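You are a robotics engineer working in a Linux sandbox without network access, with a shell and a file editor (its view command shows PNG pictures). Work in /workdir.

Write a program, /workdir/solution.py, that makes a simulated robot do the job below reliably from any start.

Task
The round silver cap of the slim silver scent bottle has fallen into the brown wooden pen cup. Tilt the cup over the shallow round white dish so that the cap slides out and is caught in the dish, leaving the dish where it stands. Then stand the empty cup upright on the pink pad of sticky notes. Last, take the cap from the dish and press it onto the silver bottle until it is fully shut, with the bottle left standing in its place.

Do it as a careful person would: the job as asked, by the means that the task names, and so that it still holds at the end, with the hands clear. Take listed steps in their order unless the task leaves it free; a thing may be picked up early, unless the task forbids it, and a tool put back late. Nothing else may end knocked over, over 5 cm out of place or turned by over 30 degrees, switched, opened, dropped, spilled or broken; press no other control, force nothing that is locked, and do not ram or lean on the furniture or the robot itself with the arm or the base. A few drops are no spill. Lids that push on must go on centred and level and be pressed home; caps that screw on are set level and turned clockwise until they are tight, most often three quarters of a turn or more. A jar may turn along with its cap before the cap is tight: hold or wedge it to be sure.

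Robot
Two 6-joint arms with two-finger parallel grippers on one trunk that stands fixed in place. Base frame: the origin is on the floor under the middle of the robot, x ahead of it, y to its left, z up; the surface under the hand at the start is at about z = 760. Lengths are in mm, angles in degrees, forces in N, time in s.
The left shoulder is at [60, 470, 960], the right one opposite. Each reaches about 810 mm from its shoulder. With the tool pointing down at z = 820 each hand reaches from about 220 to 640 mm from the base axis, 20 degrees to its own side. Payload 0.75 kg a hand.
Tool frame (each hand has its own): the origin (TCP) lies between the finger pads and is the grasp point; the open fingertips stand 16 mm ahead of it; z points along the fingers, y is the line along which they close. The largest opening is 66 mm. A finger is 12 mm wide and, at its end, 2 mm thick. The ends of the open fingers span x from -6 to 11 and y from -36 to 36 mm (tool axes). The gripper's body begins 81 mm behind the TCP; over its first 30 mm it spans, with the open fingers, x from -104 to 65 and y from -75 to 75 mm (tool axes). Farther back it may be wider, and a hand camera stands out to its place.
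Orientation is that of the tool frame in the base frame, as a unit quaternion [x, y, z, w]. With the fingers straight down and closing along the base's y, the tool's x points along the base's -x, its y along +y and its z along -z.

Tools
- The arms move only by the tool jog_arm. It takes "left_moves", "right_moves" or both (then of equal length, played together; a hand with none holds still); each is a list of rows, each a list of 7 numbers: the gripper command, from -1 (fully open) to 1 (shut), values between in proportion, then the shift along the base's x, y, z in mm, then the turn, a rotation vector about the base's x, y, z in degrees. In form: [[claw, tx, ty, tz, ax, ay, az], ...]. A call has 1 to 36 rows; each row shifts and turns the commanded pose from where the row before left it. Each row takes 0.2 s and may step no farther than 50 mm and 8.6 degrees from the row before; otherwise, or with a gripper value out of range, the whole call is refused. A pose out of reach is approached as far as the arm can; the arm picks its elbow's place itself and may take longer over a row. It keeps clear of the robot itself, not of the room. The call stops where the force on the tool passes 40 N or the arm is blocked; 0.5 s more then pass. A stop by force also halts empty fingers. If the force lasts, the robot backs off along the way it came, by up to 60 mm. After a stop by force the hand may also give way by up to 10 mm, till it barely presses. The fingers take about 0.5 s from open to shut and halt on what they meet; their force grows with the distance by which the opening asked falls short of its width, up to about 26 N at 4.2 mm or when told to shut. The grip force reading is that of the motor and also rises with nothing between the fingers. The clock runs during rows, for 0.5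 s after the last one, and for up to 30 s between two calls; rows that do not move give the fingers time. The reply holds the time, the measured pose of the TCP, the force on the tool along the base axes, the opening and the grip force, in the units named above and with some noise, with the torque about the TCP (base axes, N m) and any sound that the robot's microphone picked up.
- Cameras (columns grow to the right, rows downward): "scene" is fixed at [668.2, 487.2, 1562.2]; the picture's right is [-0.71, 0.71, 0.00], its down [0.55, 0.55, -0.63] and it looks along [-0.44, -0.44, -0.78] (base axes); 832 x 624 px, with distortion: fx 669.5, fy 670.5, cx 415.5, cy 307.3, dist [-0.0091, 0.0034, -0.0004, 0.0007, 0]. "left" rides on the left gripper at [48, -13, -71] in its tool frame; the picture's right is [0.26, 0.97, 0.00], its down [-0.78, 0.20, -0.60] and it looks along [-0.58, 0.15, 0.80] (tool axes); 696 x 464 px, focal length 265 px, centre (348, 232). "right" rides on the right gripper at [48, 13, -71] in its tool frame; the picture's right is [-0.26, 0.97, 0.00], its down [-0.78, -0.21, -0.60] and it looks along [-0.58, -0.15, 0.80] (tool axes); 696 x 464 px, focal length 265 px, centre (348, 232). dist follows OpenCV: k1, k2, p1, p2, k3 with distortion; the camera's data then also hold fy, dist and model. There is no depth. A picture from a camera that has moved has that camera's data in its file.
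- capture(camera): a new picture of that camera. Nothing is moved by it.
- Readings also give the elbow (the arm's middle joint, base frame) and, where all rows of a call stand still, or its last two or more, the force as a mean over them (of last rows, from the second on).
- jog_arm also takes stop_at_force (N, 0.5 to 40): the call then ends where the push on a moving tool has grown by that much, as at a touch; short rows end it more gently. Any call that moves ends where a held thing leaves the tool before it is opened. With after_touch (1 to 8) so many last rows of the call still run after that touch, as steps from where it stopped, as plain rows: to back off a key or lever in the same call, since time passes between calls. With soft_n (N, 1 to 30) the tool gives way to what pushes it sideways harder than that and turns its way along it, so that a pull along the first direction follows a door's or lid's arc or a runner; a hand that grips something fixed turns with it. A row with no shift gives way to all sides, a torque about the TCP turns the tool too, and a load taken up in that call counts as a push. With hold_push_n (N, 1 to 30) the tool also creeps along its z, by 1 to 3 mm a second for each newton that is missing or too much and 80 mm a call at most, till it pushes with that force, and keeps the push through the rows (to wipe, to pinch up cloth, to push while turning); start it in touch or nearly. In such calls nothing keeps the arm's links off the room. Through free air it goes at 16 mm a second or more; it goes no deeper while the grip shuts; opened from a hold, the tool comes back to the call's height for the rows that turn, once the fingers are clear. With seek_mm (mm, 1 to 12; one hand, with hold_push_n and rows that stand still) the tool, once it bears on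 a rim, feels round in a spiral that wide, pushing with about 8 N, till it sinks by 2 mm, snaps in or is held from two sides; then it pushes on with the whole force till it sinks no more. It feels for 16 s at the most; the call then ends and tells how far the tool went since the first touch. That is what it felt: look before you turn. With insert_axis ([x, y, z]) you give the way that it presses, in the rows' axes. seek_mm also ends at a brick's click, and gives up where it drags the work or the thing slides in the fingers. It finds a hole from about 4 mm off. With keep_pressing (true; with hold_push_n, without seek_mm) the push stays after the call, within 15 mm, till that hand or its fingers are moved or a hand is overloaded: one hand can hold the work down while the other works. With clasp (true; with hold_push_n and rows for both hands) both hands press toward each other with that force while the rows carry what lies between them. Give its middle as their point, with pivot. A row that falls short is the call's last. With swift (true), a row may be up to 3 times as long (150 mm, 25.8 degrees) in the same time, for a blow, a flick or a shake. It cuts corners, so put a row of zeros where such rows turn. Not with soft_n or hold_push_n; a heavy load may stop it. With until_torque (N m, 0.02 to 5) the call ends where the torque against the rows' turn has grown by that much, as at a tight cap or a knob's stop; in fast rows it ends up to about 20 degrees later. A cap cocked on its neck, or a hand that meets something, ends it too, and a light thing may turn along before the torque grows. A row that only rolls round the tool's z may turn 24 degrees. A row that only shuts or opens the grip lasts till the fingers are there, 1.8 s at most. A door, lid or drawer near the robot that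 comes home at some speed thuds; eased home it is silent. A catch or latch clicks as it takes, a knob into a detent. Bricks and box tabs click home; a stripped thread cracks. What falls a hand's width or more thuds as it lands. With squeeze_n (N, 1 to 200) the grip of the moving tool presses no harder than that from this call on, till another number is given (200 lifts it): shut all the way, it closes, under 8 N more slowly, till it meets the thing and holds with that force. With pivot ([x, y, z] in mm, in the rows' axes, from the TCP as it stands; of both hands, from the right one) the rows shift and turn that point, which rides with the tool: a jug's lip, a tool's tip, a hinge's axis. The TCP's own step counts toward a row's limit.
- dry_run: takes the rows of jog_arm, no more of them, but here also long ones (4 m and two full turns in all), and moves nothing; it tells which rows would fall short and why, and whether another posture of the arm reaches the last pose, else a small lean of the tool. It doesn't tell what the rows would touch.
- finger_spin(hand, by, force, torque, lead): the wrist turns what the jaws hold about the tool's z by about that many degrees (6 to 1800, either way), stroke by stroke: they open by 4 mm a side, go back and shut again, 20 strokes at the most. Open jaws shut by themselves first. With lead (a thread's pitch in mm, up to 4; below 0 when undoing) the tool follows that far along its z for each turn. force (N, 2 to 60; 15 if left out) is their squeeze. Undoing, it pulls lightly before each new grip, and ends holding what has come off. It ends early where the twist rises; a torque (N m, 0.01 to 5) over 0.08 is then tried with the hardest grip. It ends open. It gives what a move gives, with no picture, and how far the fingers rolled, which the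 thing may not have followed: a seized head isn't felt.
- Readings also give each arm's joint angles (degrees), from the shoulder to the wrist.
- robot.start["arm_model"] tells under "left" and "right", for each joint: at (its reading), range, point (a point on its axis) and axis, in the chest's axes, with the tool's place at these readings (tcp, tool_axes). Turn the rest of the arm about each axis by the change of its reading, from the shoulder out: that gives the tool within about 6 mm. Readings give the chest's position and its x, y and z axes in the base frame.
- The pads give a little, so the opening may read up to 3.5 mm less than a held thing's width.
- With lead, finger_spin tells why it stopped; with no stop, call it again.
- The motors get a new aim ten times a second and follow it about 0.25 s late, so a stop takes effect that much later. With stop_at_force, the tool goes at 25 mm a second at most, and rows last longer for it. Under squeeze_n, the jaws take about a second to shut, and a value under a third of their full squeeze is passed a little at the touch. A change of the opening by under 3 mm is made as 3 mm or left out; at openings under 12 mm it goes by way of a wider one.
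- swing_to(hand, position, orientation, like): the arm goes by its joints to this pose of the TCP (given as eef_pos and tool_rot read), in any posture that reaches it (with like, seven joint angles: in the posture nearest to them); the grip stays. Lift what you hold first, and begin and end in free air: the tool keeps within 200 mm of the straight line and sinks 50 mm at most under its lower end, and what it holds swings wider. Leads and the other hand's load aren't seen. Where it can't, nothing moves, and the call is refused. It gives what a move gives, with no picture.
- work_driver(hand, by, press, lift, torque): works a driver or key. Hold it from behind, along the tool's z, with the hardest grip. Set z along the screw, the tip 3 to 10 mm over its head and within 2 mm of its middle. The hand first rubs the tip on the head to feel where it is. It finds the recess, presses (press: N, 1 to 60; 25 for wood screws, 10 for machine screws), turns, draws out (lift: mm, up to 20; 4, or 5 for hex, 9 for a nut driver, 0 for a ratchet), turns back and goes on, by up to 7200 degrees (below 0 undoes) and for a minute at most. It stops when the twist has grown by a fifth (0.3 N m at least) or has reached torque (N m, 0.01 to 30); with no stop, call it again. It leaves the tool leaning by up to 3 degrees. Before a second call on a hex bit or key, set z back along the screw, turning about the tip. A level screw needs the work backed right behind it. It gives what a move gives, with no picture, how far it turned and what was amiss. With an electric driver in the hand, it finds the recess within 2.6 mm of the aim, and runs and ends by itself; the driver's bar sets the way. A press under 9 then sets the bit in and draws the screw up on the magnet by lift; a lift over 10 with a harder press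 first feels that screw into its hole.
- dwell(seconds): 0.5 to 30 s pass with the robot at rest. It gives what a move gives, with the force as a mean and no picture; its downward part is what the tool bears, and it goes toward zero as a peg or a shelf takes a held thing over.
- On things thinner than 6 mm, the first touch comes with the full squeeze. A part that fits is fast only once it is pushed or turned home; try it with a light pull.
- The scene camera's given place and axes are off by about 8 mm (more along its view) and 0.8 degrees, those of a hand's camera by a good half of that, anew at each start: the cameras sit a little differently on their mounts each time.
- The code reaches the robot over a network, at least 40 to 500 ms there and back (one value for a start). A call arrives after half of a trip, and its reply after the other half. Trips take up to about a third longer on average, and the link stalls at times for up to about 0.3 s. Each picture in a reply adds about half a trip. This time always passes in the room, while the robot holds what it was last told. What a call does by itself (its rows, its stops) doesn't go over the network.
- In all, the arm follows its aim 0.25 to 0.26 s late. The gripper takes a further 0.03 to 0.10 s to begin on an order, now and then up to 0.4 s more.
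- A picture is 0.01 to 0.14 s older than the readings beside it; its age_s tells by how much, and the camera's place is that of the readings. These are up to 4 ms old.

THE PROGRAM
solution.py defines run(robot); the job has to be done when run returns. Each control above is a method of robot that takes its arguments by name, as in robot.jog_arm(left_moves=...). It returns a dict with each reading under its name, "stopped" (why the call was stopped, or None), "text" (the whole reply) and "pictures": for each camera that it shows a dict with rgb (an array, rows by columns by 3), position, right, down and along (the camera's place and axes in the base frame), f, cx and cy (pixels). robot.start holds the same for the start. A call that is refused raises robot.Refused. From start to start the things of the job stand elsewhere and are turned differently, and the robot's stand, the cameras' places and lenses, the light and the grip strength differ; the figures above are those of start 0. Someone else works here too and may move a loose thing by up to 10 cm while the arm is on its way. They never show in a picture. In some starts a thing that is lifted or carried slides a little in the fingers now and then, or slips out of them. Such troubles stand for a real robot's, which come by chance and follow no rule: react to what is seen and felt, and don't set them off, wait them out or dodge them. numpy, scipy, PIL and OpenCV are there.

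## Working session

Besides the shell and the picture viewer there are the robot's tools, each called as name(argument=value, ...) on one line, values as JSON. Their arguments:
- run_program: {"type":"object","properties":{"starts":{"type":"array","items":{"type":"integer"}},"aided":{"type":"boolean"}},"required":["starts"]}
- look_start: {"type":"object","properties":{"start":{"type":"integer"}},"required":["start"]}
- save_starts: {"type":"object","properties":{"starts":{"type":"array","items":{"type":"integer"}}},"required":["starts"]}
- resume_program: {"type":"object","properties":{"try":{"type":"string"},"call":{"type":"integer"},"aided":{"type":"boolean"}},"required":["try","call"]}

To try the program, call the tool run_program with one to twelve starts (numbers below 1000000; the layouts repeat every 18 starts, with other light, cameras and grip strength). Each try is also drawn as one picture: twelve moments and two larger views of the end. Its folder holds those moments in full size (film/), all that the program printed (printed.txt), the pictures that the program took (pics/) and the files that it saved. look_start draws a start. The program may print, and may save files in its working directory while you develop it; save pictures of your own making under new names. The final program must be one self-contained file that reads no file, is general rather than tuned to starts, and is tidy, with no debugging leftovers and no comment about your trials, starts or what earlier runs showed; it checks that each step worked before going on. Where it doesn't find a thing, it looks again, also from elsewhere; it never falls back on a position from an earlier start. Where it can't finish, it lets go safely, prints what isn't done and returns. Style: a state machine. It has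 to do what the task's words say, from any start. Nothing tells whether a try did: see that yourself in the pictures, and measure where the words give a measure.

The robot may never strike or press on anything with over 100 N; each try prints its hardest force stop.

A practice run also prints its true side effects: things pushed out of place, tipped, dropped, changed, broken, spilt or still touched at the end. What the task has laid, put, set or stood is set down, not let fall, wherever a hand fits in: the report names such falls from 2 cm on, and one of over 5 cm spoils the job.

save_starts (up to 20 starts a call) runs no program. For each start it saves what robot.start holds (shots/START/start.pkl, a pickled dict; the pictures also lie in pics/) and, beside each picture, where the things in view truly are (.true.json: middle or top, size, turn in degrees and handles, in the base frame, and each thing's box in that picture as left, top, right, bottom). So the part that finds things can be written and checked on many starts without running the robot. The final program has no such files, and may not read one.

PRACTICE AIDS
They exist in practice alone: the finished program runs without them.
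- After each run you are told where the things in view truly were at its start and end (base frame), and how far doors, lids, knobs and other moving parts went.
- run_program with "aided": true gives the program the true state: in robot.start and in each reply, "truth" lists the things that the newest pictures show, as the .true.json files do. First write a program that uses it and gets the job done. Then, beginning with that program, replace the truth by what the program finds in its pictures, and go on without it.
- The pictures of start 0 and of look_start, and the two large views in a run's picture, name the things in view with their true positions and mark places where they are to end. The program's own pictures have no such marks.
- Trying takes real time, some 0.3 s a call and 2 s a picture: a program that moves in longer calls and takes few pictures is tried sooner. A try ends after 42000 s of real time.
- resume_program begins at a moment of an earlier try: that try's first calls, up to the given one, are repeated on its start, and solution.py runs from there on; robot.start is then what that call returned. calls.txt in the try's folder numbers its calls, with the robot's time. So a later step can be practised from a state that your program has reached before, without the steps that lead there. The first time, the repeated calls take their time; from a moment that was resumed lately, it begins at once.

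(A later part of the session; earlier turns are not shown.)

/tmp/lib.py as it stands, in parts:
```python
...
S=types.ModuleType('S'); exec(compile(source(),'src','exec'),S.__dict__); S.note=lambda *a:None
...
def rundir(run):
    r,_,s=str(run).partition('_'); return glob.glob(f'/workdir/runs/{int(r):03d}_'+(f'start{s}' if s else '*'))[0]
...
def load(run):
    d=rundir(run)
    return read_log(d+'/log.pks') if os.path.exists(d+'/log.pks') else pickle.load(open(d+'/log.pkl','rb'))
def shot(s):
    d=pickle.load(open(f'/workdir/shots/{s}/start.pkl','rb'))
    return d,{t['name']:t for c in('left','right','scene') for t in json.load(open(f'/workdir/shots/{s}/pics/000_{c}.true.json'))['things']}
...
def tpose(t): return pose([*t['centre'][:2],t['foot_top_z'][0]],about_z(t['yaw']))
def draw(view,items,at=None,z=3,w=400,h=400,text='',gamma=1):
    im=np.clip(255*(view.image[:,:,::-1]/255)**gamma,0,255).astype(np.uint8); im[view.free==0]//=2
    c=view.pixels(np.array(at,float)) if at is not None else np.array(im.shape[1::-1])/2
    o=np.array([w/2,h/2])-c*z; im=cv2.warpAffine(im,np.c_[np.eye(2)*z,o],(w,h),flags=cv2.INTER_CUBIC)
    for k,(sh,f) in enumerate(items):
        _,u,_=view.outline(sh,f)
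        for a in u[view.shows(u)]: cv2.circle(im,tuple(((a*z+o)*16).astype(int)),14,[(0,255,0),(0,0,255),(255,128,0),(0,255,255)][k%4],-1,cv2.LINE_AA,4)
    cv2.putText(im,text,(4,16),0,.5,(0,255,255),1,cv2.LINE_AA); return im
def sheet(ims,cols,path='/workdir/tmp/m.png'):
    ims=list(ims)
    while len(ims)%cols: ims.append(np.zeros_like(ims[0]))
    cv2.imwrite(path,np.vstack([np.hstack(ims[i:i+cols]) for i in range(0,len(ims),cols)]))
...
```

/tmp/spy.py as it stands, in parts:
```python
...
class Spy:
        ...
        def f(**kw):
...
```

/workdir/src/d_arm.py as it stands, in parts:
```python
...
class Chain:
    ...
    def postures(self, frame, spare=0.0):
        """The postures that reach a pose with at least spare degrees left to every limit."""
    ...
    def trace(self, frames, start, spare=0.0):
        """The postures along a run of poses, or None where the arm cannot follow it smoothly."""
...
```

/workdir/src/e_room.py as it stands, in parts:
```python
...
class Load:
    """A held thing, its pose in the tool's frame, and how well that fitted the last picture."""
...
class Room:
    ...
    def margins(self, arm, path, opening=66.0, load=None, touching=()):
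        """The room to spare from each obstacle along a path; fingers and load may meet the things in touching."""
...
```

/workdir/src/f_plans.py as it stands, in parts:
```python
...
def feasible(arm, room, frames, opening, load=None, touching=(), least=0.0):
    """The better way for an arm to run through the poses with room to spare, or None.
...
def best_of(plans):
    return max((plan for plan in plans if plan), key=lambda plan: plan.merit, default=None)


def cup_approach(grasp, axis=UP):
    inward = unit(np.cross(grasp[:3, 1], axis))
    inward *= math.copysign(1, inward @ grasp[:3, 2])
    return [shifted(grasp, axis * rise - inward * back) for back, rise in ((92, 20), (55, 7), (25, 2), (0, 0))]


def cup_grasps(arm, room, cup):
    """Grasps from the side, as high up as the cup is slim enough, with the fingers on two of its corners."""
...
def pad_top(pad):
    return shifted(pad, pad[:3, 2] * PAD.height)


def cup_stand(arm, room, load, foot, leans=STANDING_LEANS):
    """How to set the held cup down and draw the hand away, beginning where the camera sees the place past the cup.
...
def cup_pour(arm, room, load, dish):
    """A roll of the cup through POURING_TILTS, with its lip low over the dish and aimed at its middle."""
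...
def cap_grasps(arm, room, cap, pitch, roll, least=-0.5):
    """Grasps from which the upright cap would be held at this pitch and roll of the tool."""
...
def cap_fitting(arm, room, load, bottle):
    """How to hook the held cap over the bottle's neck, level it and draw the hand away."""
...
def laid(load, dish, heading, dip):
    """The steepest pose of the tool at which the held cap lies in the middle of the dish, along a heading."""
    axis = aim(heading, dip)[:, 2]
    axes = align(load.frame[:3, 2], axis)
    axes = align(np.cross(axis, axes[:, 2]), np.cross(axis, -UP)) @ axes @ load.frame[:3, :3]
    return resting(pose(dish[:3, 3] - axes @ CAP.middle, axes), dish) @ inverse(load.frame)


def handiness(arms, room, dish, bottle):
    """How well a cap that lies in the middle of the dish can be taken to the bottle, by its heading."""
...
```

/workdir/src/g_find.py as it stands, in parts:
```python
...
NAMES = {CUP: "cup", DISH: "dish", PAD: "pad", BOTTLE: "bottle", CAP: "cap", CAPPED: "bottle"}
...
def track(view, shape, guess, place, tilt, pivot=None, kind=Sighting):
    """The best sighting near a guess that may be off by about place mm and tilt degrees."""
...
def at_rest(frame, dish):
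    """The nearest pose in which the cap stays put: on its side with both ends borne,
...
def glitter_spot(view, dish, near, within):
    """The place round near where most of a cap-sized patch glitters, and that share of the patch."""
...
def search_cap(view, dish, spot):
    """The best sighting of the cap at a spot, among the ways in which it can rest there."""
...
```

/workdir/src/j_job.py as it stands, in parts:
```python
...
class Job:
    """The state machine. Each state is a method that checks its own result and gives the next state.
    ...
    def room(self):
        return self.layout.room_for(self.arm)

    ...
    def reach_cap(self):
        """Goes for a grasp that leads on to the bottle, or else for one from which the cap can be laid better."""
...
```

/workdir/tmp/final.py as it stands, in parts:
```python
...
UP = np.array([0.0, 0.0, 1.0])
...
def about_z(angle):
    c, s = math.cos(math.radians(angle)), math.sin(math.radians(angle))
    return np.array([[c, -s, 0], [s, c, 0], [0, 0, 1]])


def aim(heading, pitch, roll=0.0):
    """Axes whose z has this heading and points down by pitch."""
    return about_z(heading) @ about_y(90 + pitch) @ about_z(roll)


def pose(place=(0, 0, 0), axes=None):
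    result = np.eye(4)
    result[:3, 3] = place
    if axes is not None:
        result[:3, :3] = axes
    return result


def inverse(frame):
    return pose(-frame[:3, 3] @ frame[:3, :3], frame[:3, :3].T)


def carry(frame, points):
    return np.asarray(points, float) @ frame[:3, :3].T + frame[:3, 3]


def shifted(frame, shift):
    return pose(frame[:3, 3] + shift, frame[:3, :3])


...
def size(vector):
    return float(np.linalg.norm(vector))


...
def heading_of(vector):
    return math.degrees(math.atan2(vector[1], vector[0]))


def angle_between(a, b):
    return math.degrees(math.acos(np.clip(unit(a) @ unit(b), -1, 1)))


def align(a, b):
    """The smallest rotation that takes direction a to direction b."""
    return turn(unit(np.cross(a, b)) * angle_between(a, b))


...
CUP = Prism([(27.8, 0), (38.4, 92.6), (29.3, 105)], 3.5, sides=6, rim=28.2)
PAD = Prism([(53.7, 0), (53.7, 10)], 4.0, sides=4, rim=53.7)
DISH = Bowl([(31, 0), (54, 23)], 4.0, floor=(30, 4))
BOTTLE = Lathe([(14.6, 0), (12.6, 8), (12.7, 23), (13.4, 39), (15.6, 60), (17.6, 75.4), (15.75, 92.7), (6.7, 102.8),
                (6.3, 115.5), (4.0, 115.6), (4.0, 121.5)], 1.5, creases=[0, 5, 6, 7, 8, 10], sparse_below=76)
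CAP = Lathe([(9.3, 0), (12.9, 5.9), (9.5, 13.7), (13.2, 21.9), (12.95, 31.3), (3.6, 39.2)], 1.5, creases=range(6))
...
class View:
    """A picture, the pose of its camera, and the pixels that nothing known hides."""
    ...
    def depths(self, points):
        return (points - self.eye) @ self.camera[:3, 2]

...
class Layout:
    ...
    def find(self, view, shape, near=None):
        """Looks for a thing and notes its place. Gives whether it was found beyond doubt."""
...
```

```bash
cd /workdir/dev; cat t29.py; grep -l "" ../runs/0[34]*_start{11,29,47}/dbg.txt 2>/dev/null; ls ../runs | grep -E 'start(11|15|33|29|47)$'
```

```text
from lib import *
import time,h
class R: start=shot(0)[0]
rig=Rig(R); rng=np.random.default_rng(int(sys.argv[1]) if len(sys.argv)>1 else 0)
def rt(lay,arm,a,b,op,load=None,steep=180,other=PARKED):
    room=lay.room(rig.other(arm).balls(other)); p=route(arm,room,a,b,op,load,steep)
    if p is None: return 'NOROUTE'
    m=room.margins(arm,p[3:-3] or p,op,load); k=min(m,key=m.get); return f"{len(p)}:{m[k]:.0f}{str(S_NAMES.get(k,k))[:2]}"
def bm(lay,p,op,load=None,t=()): return round(lay.room().margins(p.arm,p.path,op,load,t).get(BOTTLE,99))
for s in range(18):
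    d,T=shot(s); P={CUP:tpose(T[NAMES['cup']]),DISH:tpose(T[NAMES['dish']]),PAD:tpose(T[NAMES['pad']]),BOTTLE:tpose(T[NAMES['bottle']])}
    if len(sys.argv)>1:
        k=[CUP,DISH,PAD,BOTTLE][rng.integers(4)]
        while True:
            f=shifted(P[k],about_z(rng.uniform(0,360))[:,0]*rng.uniform(50,100))
            if all(size(f[:2,3]-g[:2,3])>o.radius+k.radius+15 for o,g in P.items() if o is not k) and 300<f[0,3]<620: break
        P[k]=f; print(S_NAMES[k],f[:2,3].round(),end=' ')
    lay=Layout(rig); lay.places=dict(P); t=time.time(); best=None
    for arm in rig.arms:
        g=best_of(cup_grasps(arm,lay.room(),P[CUP])); rest=lay.room(without=CUP)
        ld=g and Load(CUP,inverse(g.end)@P[CUP]); po=g and cup_pour(arm,rest,ld,P[DISH]); st=po and cup_stand(arm,rest,ld,pad_top(P[PAD]))
        if st and (not best or g.merit+po.merit+st.merit>best[0]): best=(g.merit+po.merit+st.merit,arm,g,ld,po,st)
    if not best: print(s,'NO CUP PLAN'); continue
    _,arm,g,ld,po,st=best; o=[rt(lay,arm,PARKED,g.path[0],66),'b',bm(lay,g,66,None,[CUP])]; del lay.places[CUP]
    up=arm.posture(shifted(g.end,UP*20),g.path[-1])
    o+=[rt(lay,arm,up,po.path[0],55,ld,75),'b',bm(lay,po,54,ld),'lip',[round(carry(arm.forward(po.path[k]),ld.points)[:,2].min()-TABLE) for k in(5,8)],rt(lay,arm,raised(arm,po.path[0],25),st.path[0],55,ld)]
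    lay.places[CUP]=pad_top(P[PAD]); away=arm.posture(cup_approach(st.end)[0],st.path[-1])
    lk=best_of(overlook(a,lay.room(),P[DISH][:3,3]) for a in rig.arms)
    o+=[rt(lay,arm,away,PARKED,66,None),rt(lay,arm,away,lk.path[0],66) if lk and lk.arm is arm else '-' if lk else 'NOLOOK']
    ax=aim(140,0); cap=resting(pose(P[DISH][:3,3]-ax@CAP.middle,ax),P[DISH]); cp=best_of(cap_plan(a,lay.room(),cap,cap_holds(a,lay.room(),P[BOTTLE])) for a in rig.arms)
    if cp:
        a=cp.arm; cl=Load(CAP,inverse(cp.end)@cap); ft=cap_fitting(a,lay.room(),cl,P[BOTTLE]); up=a.posture(shifted(cp.end,UP*35),cp.path[-1])
        w=watch_post(rig.other(a),lay.room([b for q in ft.path[::2] for b in a.balls(q)]),P[BOTTLE],ft.heading+8*a.sign)
        o+=[a.name[0],rt(lay,a,up,ft.path[0],24,cl) if up is not None else 'NOLIFT','b',bm(lay,ft,40,None,[BOTTLE]),rt(lay,w.arm,PARKED,w.path[0],66,other=ft.path[0]) if w else 'NOWATCH']
    else: o+=['NOCAP']
    lay.places[CAPPED]=lay.places.pop(BOTTLE); pr=best_of(cap_press(a,lay.room(),P[BOTTLE]) for a in rig.arms)
    o+=[rt(lay,pr.arm,PARKED,pr.path[0],45),round(90-angle_between(pr.end[:3,2],-UP))] if pr else ['NOPRESS']
    print(s,arm.name[0],*o,round(time.time()-t,1))
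../runs/037_start11/dbg.txt
014_start11
037_start11
038_start33
```

View /workdir/runs/042_start141/film.png

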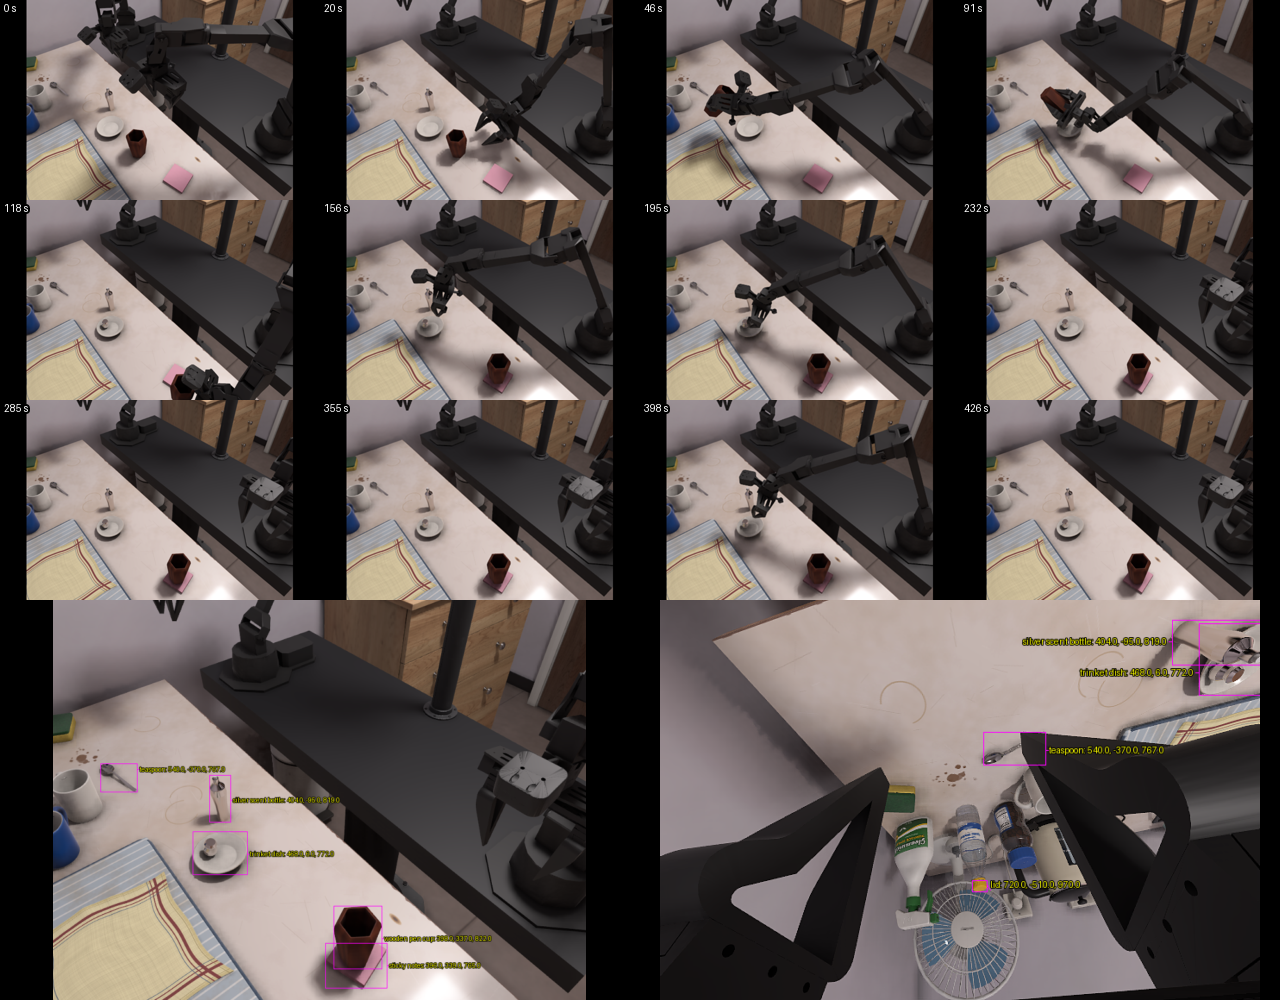

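```bash
cd /workdir/runs/042_start141; cat pics/$(ls pics | grep left.json | tail -2 | head -1) | head -c 900; echo; ls pics | grep png | tail -22 | tr '\n' ' '; cd /workdir/dev; cat > t60.py <<'E'
from lib import *
def pic(run,name):
    d=rundir(run)+'/pics/'+name; p=json.load(open(d+'.json')); p['rgb']=cv2.imread(d+'.png')[:,:,::-1]; return p
if __name__=='__main__':
    d=rundir('42_141'); names=sorted(f.split('/')[-1][:-4] for f in glob.glob(d+'/pics/*_left.png'))[-4:]; ims=[]
    for n in names:
        v=View(pic('42_141',n)); sd=track(v,DISH,pose([468,6,760]),15,2); dish=pose(sd.frame[:3,3],align(UP,sd.frame[:3,2]))
        spot,g=glitter_spot(v,dish,dish[:3,3],42); s=search_cap(v,dish,spot); c=carry(s.frame,CAP.middle)
        print(n,sd.fit,g,s.fit,s.merit,c-dish[:3,3],heading_of(s.frame[:3,2]),angle_between(s.frame[:3,2],UP))
        ims.append(draw(v,[(CAP,s.frame)],c,v.depths(c)/265*4,400,400,n))
    sheet(ims,4)
E
python3 t60.py; python3 t29.py | cut -c1-200
```

```text
{"position": [391.6, 66.5, 862.6], "right": [0.592, 0.7943, -0.1363], "down": [0.3823, -0.1277, 0.9152], "along": [0.7095, -0.5938, -0.3793], "f": 265.1, "cx": 348.0, "cy": 232.0, "age_s": 0.023}
102_left.png 107_scene.png 109_left.png 111_left.png 116_scene.png 118_left.png 120_left.png 125_scene.png 127_left.png 129_left.png 134_scene.png 136_left.png 141_scene.png 143_left.png 148_scene.png 150_left.png 155_scene.png 157_left.png 159_left.png 164_scene.png 166_left.png 171_scene.png 150_left 0.5446266281441478 0.7523923516273499 0.8152916724819496 1.20775651045381 [ 10.21 -18.3   27.74] -66.0171621201395 168.40853770597568
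157_left 0.5057040035549478 0.7380204200744629 0.7643756298402303 1.120598789426859 [  9.55 -18.02  28.14] -62.20090232769975 166.42703449735748
159_left 0.7488043460472427 0.6150244474411011 0.7704428603518471 0.895085094247623 [  9.29 -18.15  28.25] -60.37025007917646 166.42884152558486
166_left 0.534233333575111 0.7272467017173767 0.8577286973143213 1.2092734339020892 [ 10.03 -18.42  27.66] -62.91337604298234 166.7072054530488
0 l 40:52de b 104 47:27cl b 32 lip [42, 81] 42:22cl 38:40cl 46:40cl l 42:39di b 60 28:53bo 26:75bo 78 1.9
1 l 32:30de b 320 35:55cl b 143 lip [42, 81] 61:53cl 36:40de 62:39de l 29:51bo b 63 28:38cl 26:72bo 86 1.9
2 l 60:33de b 193 29:46di b 40 lip [42, 81] 43:13cl 29:60cl 36:52cl NOCAP 25:70bo 86 1.3
3 l 40:53cu b 294 48:38cl b 34 lip [42, 81] 43:41cl 30:40cu - r 48:62bo b 51 33:48cl 26:70bo 86 1.4
4 l 31:46cu b 201 19:49di b 102 lip [37, 77] 28:37di 32:40de - r 35:41bo b 57 33:74cl 25:71bo 70 1.3
5 l 27:54cu b 166 36:43di b 59 lip [52, 77] 34:41di 29:37cu - r 29:52di b 57 30:72cu 26:71bo 78 1.3
6 l 42:50cu b 298 48:61cl b 30 lip [42, 81] 28:42cl 32:36cu 31:37di l 29:38bo b 60 32:47cl 24:70bo 86 1.4
7 l 33:41ta b 337 38:45de b 143 lip [42, 81] 56:59cl 36:41de 58:39de l 29:53di b 63 25:43cl 25:73bo 62 1.5
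8 l 28:40cu b 224 41:36di b 54 lip [37, 77] 35:36di 35:35cu 39:41cu l 21:40bo b 63 24:90bo 25:74bo 70 1.3
9 l 38:38cl b 258 38:36cl b 89 lip [42, 81] 24:41di 62:38de - r 44:40bo b 48 34:51cl 26:71bo 78 1.7
10 l 30:50cu b 211 16:54di b 41 lip [42, 81] 28:48di 32:35cu 31:37ta l 36:38cl b 48 30:72cl 26:72bo 54 1.3
11 r 33:37de b 180 14:55pa b 33 lip [42, 81] 26:40di 32:43bo 18:43bo r 34:37cl b 57 34:75cu 21:70bo 86 1.5
12 l 41:49cu b 285 47:44cl b 34 lip [42, 81] 47:36cl 30:39cu 48:38cu r 41:35cl b 51 33:39cl 25:71bo 78 1.6
13 l 44:50cu b 268 34:52cl b 71 lip [42, 81] 40:49cl 34:41cu 32:42cu l 25:51bo b 60 26:41cl 26:73bo 62 1.5
14 l 32:46cu b 298 27:42di b 68 lip [42, 81] 46:59cl 34:63cu 50:40cl l 19:49cl b 51 25:48bo 26:71bo 86 1.4
15 l 32:37cu b 185 37:38cl b 49 lip [65, 81] 40:38cl 34:50cl 45:41cl l 32:40bo b 63 32:54cl 26:71bo 86 1.5
16 l 42:46cu b 285 29:35ta b 121 lip [42, 81] 45:32cl 48:56cu 56:53cl l 21:43bo b 57 36:46cl 25:70bo 86 1.6
17 l 41:35cl b 226 40:57cl b 31 lip [88, 81] 45:37cl 31:45cu 42:42cu NOCAP 26:70bo 86 1.4
```

View /workdir/tmp/m.png

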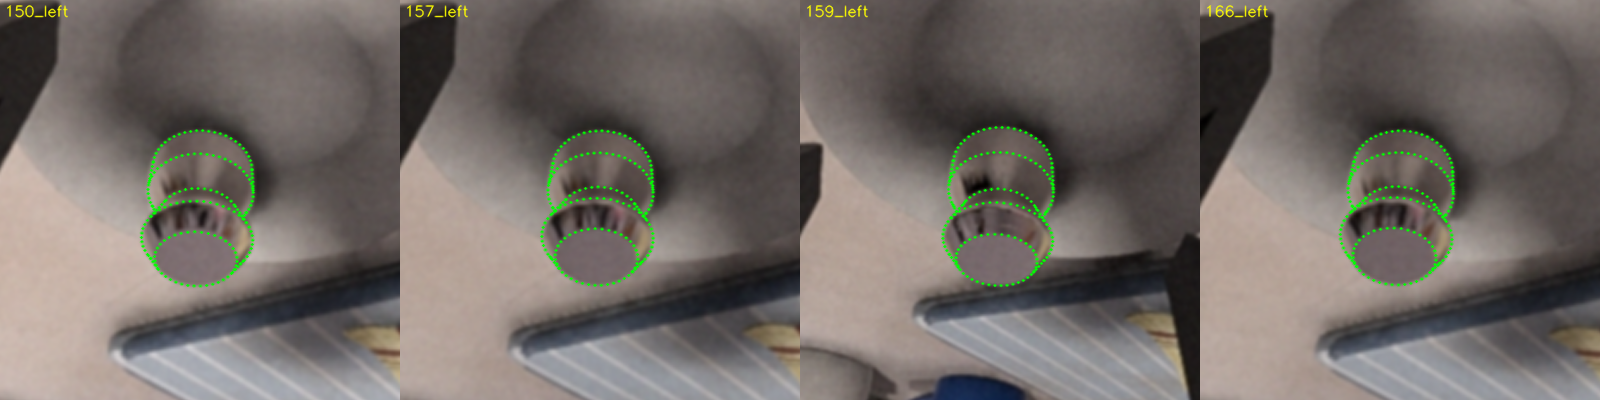

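```bash
cd /workdir/dev; cat > t61.py <<'E'
from t60 import *
class R: start=shot(11)[0]
job=Job(R); lay=job.layout
d=rundir('42_101'); names=sorted(f.split('/')[-1][:-4] for f in glob.glob(d+'/pics/*_scene.png'))
print(names[:12])
v=View(pic('42_101',names[1]))
for sh in (CUP,DISH,PAD,BOTTLE): lay.find(v,sh); print(S.NAMES[sh],lay[sh][:3,3],heading_of(lay[sh][:3,0]))
rest=lay.room(without=CUP)
for arm in job.rig.arms:
    G=list(cup_grasps(arm,lay.room(),lay[CUP])); print(arm.name,[(round(heading_of(g.end[:3,2])),round(g.merit),round(g.spare)) for g in G])
    ax=aim(0,35); ld=Load(CUP,inverse(pose(UP*40-ax@[3,0,4],ax)))
    print(' pour',cup_pour(arm,rest,ld,lay[DISH]),'stand',cup_stand(arm,rest,ld,pad_top(lay[PAD])))
arm=job.rig.arms[1]
for hd in range(10,110,5):
    out=[]
    for pitch,h in((35,40),(31,41),(41,38)):
        ax=aim(hd,pitch); g=pose(lay[CUP][:3,3]+UP*h-ax@[3,0,4],ax); fr=cup_approach(g); P=arm.postures(fr[-1],8)
        if not P: out.append('unreach'); continue
        st=arm.postures(fr[0],6); path=st and arm.trace(fr[1:],st[0],6)
        if not path: out.append('nopath'); continue
        m=lay.room().margins(arm,[st[0],*path],66,None,[CUP]); k=min(m,key=m.get); out.append(f'{S.NAMES.get(k,k)}{m[k]:.0f} w{min(abs(p[4]) for p in path):.0f}')
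    print(hd,out)
E
python3 t61.py
```

```text
['000_scene', '006_scene', '013_scene', '034_scene', '050_scene', '071_scene', '092_scene', '111_scene', '127_scene', '147_scene', '160_scene', '185_scene']
cup [397.76  90.86 760.  ] 19.670450575324555
dish [407.58 -94.02 760.  ] -6.51494358762664e-05
pad [525.01  31.41 760.  ] 22.835015507154903
bottle [ 403.14 -197.66  760.  ] -0.0008630189507282119
left [(20, 20, 3), (20, 17, 2), (20, 19, 3), (25, 21, 7), (25, 14, 2), (25, 16, 3), (-100, 27, 8), (-100, 26, 12), (-100, 21, 3), (-105, 23, 8), (-105, 22, 12), (-105, 18, 3), (-95, 25, 8), (-95, 24, 12), (-95, 19, 3), (-40, 29, 8), (-40, 28, 9), (-40, 20, 3), (-45, 26, 8), (-45, 25, 10), (-45, 17, 3), (-35, 26, 7), (-35, 21, 4), (-35, 18, 3)]
 pour <S.Move object at 0x7fe394901750> stand <S.Move object at 0x7fe3949015d0>
right [(80, 15, 6), (80, 4, 0), (80, 16, 3), (75, 17, 8), (75, 16, 7), (75, 11, 3), (85, 8, 3), (85, 14, 3)]
 pour <S.Move object at 0x7fe3ad885350> stand <S.Move object at 0x7fe394901050>
10 ['unreach', 'unreach', 'unreach']
15 ['unreach', 'unreach', 'unreach']
20 ['deck-6 w41', 'deck-6 w42', 'deck-5 w41']
25 ['deck-2 w36', 'deck-2 w37', 'deck-1 w36']
30 ['deck5 w31', 'deck2 w32', 'cup3 w30']
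35 ['deck7 w25', 'deck4 w27', 'cup3 w25']
40 ['cup8 w20', 'deck9 w23', 'cup3 w20']
45 ['cup8 w15', 'deck10 w19', 'cup3 w14']
50 ['cup8 w11', 'cup12 w15', 'cup3 w9']
55 ['cup8 w7', 'cup12 w13', 'cup3 w4']
60 ['cup8 w6', 'cup12 w13', 'nopath']
65 ['cup8 w9', 'cup12 w14', 'cup3 w6']
70 ['cup8 w13', 'cup12 w17', 'cup3 w11']
75 ['cup8 w18', 'dish7 w20', 'cup3 w17']
80 ['dish6 w22', 'dish-0 w25', 'cup3 w22']
85 ['dish3 w28', 'dish-2 w29', 'cup3 w27']
90 ['dish4 w33', 'dish-0 w34', 'cup3 w33']
95 ['dish6 w38', 'dish1 w39', 'cup3 w38']
100 ['dish5 w44', 'unreach', 'cup3 w44']
105 ['unreach', 'unreach', 'unreach']
```

```bash
cd /workdir/dev; cat > t62.py <<'E'
from lib import *
from multiprocessing import Pool
class R: start=shot(0)[0]
TS=[shot(s)[1] for s in range(18)]
def case(k):
    rng=np.random.default_rng(k); s=k%18; T=TS[s]; job=S.Job(R); lay=job.layout; e=np.r_[rng.normal(0,12,2),0]
    lay.places={sh:shifted(tpose(T[NAMES[S.NAMES[sh]]]),e) for sh in (DISH,PAD,BOTTLE)}
    moved=''
    if k//18%4==3:
        sh=[DISH,PAD,BOTTLE][rng.integers(3)]
        while True:
            f=shifted(lay[sh],about_z(rng.uniform(0,360))[:,0]*rng.uniform(50,100))
            if all(size(f[:2,3]-g[:2,3])>o.radius+sh.radius+15 for o,g in lay.places.items() if o is not sh) and 330<f[0,3]<620: break
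        lay.places[sh]=f; moved=S.NAMES[sh]
    lay.places[CUP]=pad_top(lay[PAD]); dish=pose(lay[DISH][:3,3])
    kind=['lie','lie','head','lie','foot','head'][k//18%6]; out=about_z(rng.uniform(0,360))[:,0]
    if kind=='lie':
        hd=rng.uniform(0,360); ax=aim(hd,0); along=abs(out@ax[:,2]); r=rng.uniform(0,18+14*along)
    else: r=rng.uniform(0,23); ax=aim(heading_of(-out),(90 if kind=='head' else -90)+r*.8)
    cap=at_rest(pose(dish[:3,3]+out*r-ax@CAP.middle,ax),dish); job.cap=cap
    got=[]; job.set_off=lambda plan,*a: got.append(plan); 
    for a in job.rig.arms: a.grip=lambda *x:None
    t=time.time()
    try: job.reach_cap()
    except AttributeError: pass
    p=got[0]
    if not p: return s,kind,moved,round(r),round(heading_of(cap[:3,2])),'NONE',round(time.time()-t)
    direct=cap_fitting(p.arm,lay.room(),Load(CAP,inverse(p.end)@cap),lay[BOTTLE])
    return s,kind,moved,round(r),round(heading_of(cap[:3,2])),('direct' if direct else 'turn')+('' if p.spare>-.6 else '-tight'),round(time.time()-t)
if __name__=='__main__':
    with Pool(2) as p: O=p.map(case,range(int(sys.argv[1]),int(sys.argv[2])),1)
    import collections
    print(sorted(collections.Counter((o[1],o[5]) for o in O).items()),max(o[6] for o in O))
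    for o in O:
        if o[5]=='NONE': print(*o,end=' | ')
E
time python3 t62.py 0 216
```

```text
[(('foot', 'direct'), 31), (('foot', 'turn'), 5), (('head', 'NONE'), 6), (('head', 'turn'), 66), (('lie', 'direct'), 84), (('lie', 'turn'), 20), (('lie', 'turn-tight'), 4)] 7
8 head  22 146 NONE 3 | 15 head  5 92 NONE 4 | 8 head  7 25 NONE 3 | 15 head  12 35 NONE 4 | 17 head  17 -179 NONE 4 | 8 head  12 18 NONE 4 | 
real	3m48.826s
user	7m31.552s
sys	0m0.172s
```

```bash
cd /workdir/dev; cat > t63.py <<'E'
from lib import *
class R: start=shot(0)[0]
for s,off in ((15,(10,-18)),(8,(-7,-3)),(17,(15,0))):
    T=shot(s)[1]; job=S.Job(R); lay=job.layout
    lay.places={sh:tpose(T[NAMES[S.NAMES[sh]]]) for sh in (DISH,PAD,BOTTLE)}; lay.places[CUP]=pad_top(lay[PAD]); dish=pose(lay[DISH][:3,3]); room=lay.room()
    out=np.r_[off,0]; ax=aim(heading_of(-out),90+size(out)*.7); cap=at_rest(pose(dish[:3,3]+out-ax@CAP.middle,ax),dish)
    handy=handiness(job.rig.arms,room,dish,lay[BOTTLE]); print(s,dish[:2,3],lay[BOTTLE][:2,3],{k:round(v) for k,v in handy.items()})
    for arm in job.rig.arms:
        for pitch in (-25,-35,-45,-60,-75):
            for roll in (0,180):
                G=list(cap_grasps(arm,room,cap,pitch,roll,-3))
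                if not G: continue
                g=best_of(G); ld=Load(CAP,inverse(g.end)@cap); L=[]
                for dip in (0,15,30,45,-15,-30,-45):
                    n=[h for h in range(0,360,15) if feasible(arm,room,[shifted(laid(ld,dish,h,dip),UP*r) for r in(45,20,1)],36,least=-.5)]
                    if n: L.append((dip,n))
                print(' ',arm.name,pitch,roll,len(G),round(g.spare),L)
E
python3 t63.py
```

```text
15 [468.   6.] [404. -95.] {45: -3, 60: 28, 75: 32, 90: 37, 105: 37, 120: 34, 135: 33, 150: 34, 165: 33, 180: 29, 195: 26, 210: 22, 225: -6}
  left -45 180 2 -1 [(0, [270, 285, 300, 330, 345]), (15, [270, 285, 300, 330, 345])]
  left -60 0 8 1 [(15, [270, 285, 300, 330, 345]), (30, [270, 285, 300, 315, 330, 345])]
  left -60 180 8 2 [(15, [270, 285, 300, 330, 345]), (30, [270, 285, 300, 330, 345]), (45, [330])]
  left -75 0 8 4 [(30, [270, 285, 300, 330, 345]), (45, [270, 285, 300, 315, 330, 345])]
  left -75 180 10 4 [(30, [270, 285, 300, 330, 345]), (45, [270, 285, 300, 330, 345])]
8 [498.  70.] [436. -60.] {45: 1, 60: 33, 75: 38, 90: 41, 105: 44, 120: 41, 135: 40, 150: 40, 165: 43, 180: 42, 195: 39, 210: 34, 225: 28, 240: -3}
  left -35 180 12 -1 [(0, [15, 270, 285, 300, 330, 345]), (15, [15, 270, 285, 300, 345]), (45, [105, 120, 135])]
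  left -45 0 10 0 [(0, [0, 15, 270, 285, 300, 330, 345]), (15, [0, 15, 270, 285, 300, 315, 330, 345]), (30, [0, 270, 285, 300, 315, 330, 345])]
  left -45 180 10 4 [(0, [15, 270, 285, 300, 330, 345]), (15, [15, 270, 285, 300, 330, 345]), (30, [15, 270, 285, 300, 345])]
  left -60 0 10 4 [(15, [0, 15, 270, 285, 300, 330, 345]), (30, [0, 15, 270, 285, 300, 315, 330, 345]), (45, [0, 270, 285, 300, 315, 330, 345])]
  left -60 180 12 4 [(15, [15, 270, 285, 300, 330, 345]), (30, [15, 270, 285, 300, 330, 345]), (45, [15, 270, 285, 300, 345])]
  left -75 0 10 4 [(30, [0, 15, 270, 285, 300, 330, 345]), (45, [0, 15, 270, 285, 300, 315, 330, 345])]
  left -75 180 12 4 [(30, [15, 270, 285, 300, 330, 345]), (45, [15, 270, 285, 300, 330, 345])]
17 [472.  -9.] [ 420. -122.] {45: -6, 60: -6, 105: -8, 120: -8, 165: 1, 180: 29, 195: 27, 210: 22, 225: -6}
  left -45 180 7 1 [(0, [270, 285, 300, 330, 345]), (15, [270, 285, 300, 330, 345])]
  left -60 0 9 3 [(15, [270, 285, 300, 330, 345]), (30, [270, 285, 300, 315, 330, 345])]
  left -60 180 10 3 [(15, [270, 285, 300, 330, 345]), (30, [270, 285, 300, 330, 345])]
  left -75 0 2 3 [(30, [270, 285, 300, 330, 345]), (45, [270, 285, 300, 315, 330, 345])]
  left -75 180 3 2 [(30, [270, 285, 300, 330, 345]), (45, [270, 285, 300, 330, 345])]
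  right -45 180 1 4 []
  right -60 0 1 4 [(15, [0]), (30, [0, 45])]
  right -60 180 1 4 [(45, [30])]
  right -75 180 4 2 []
```

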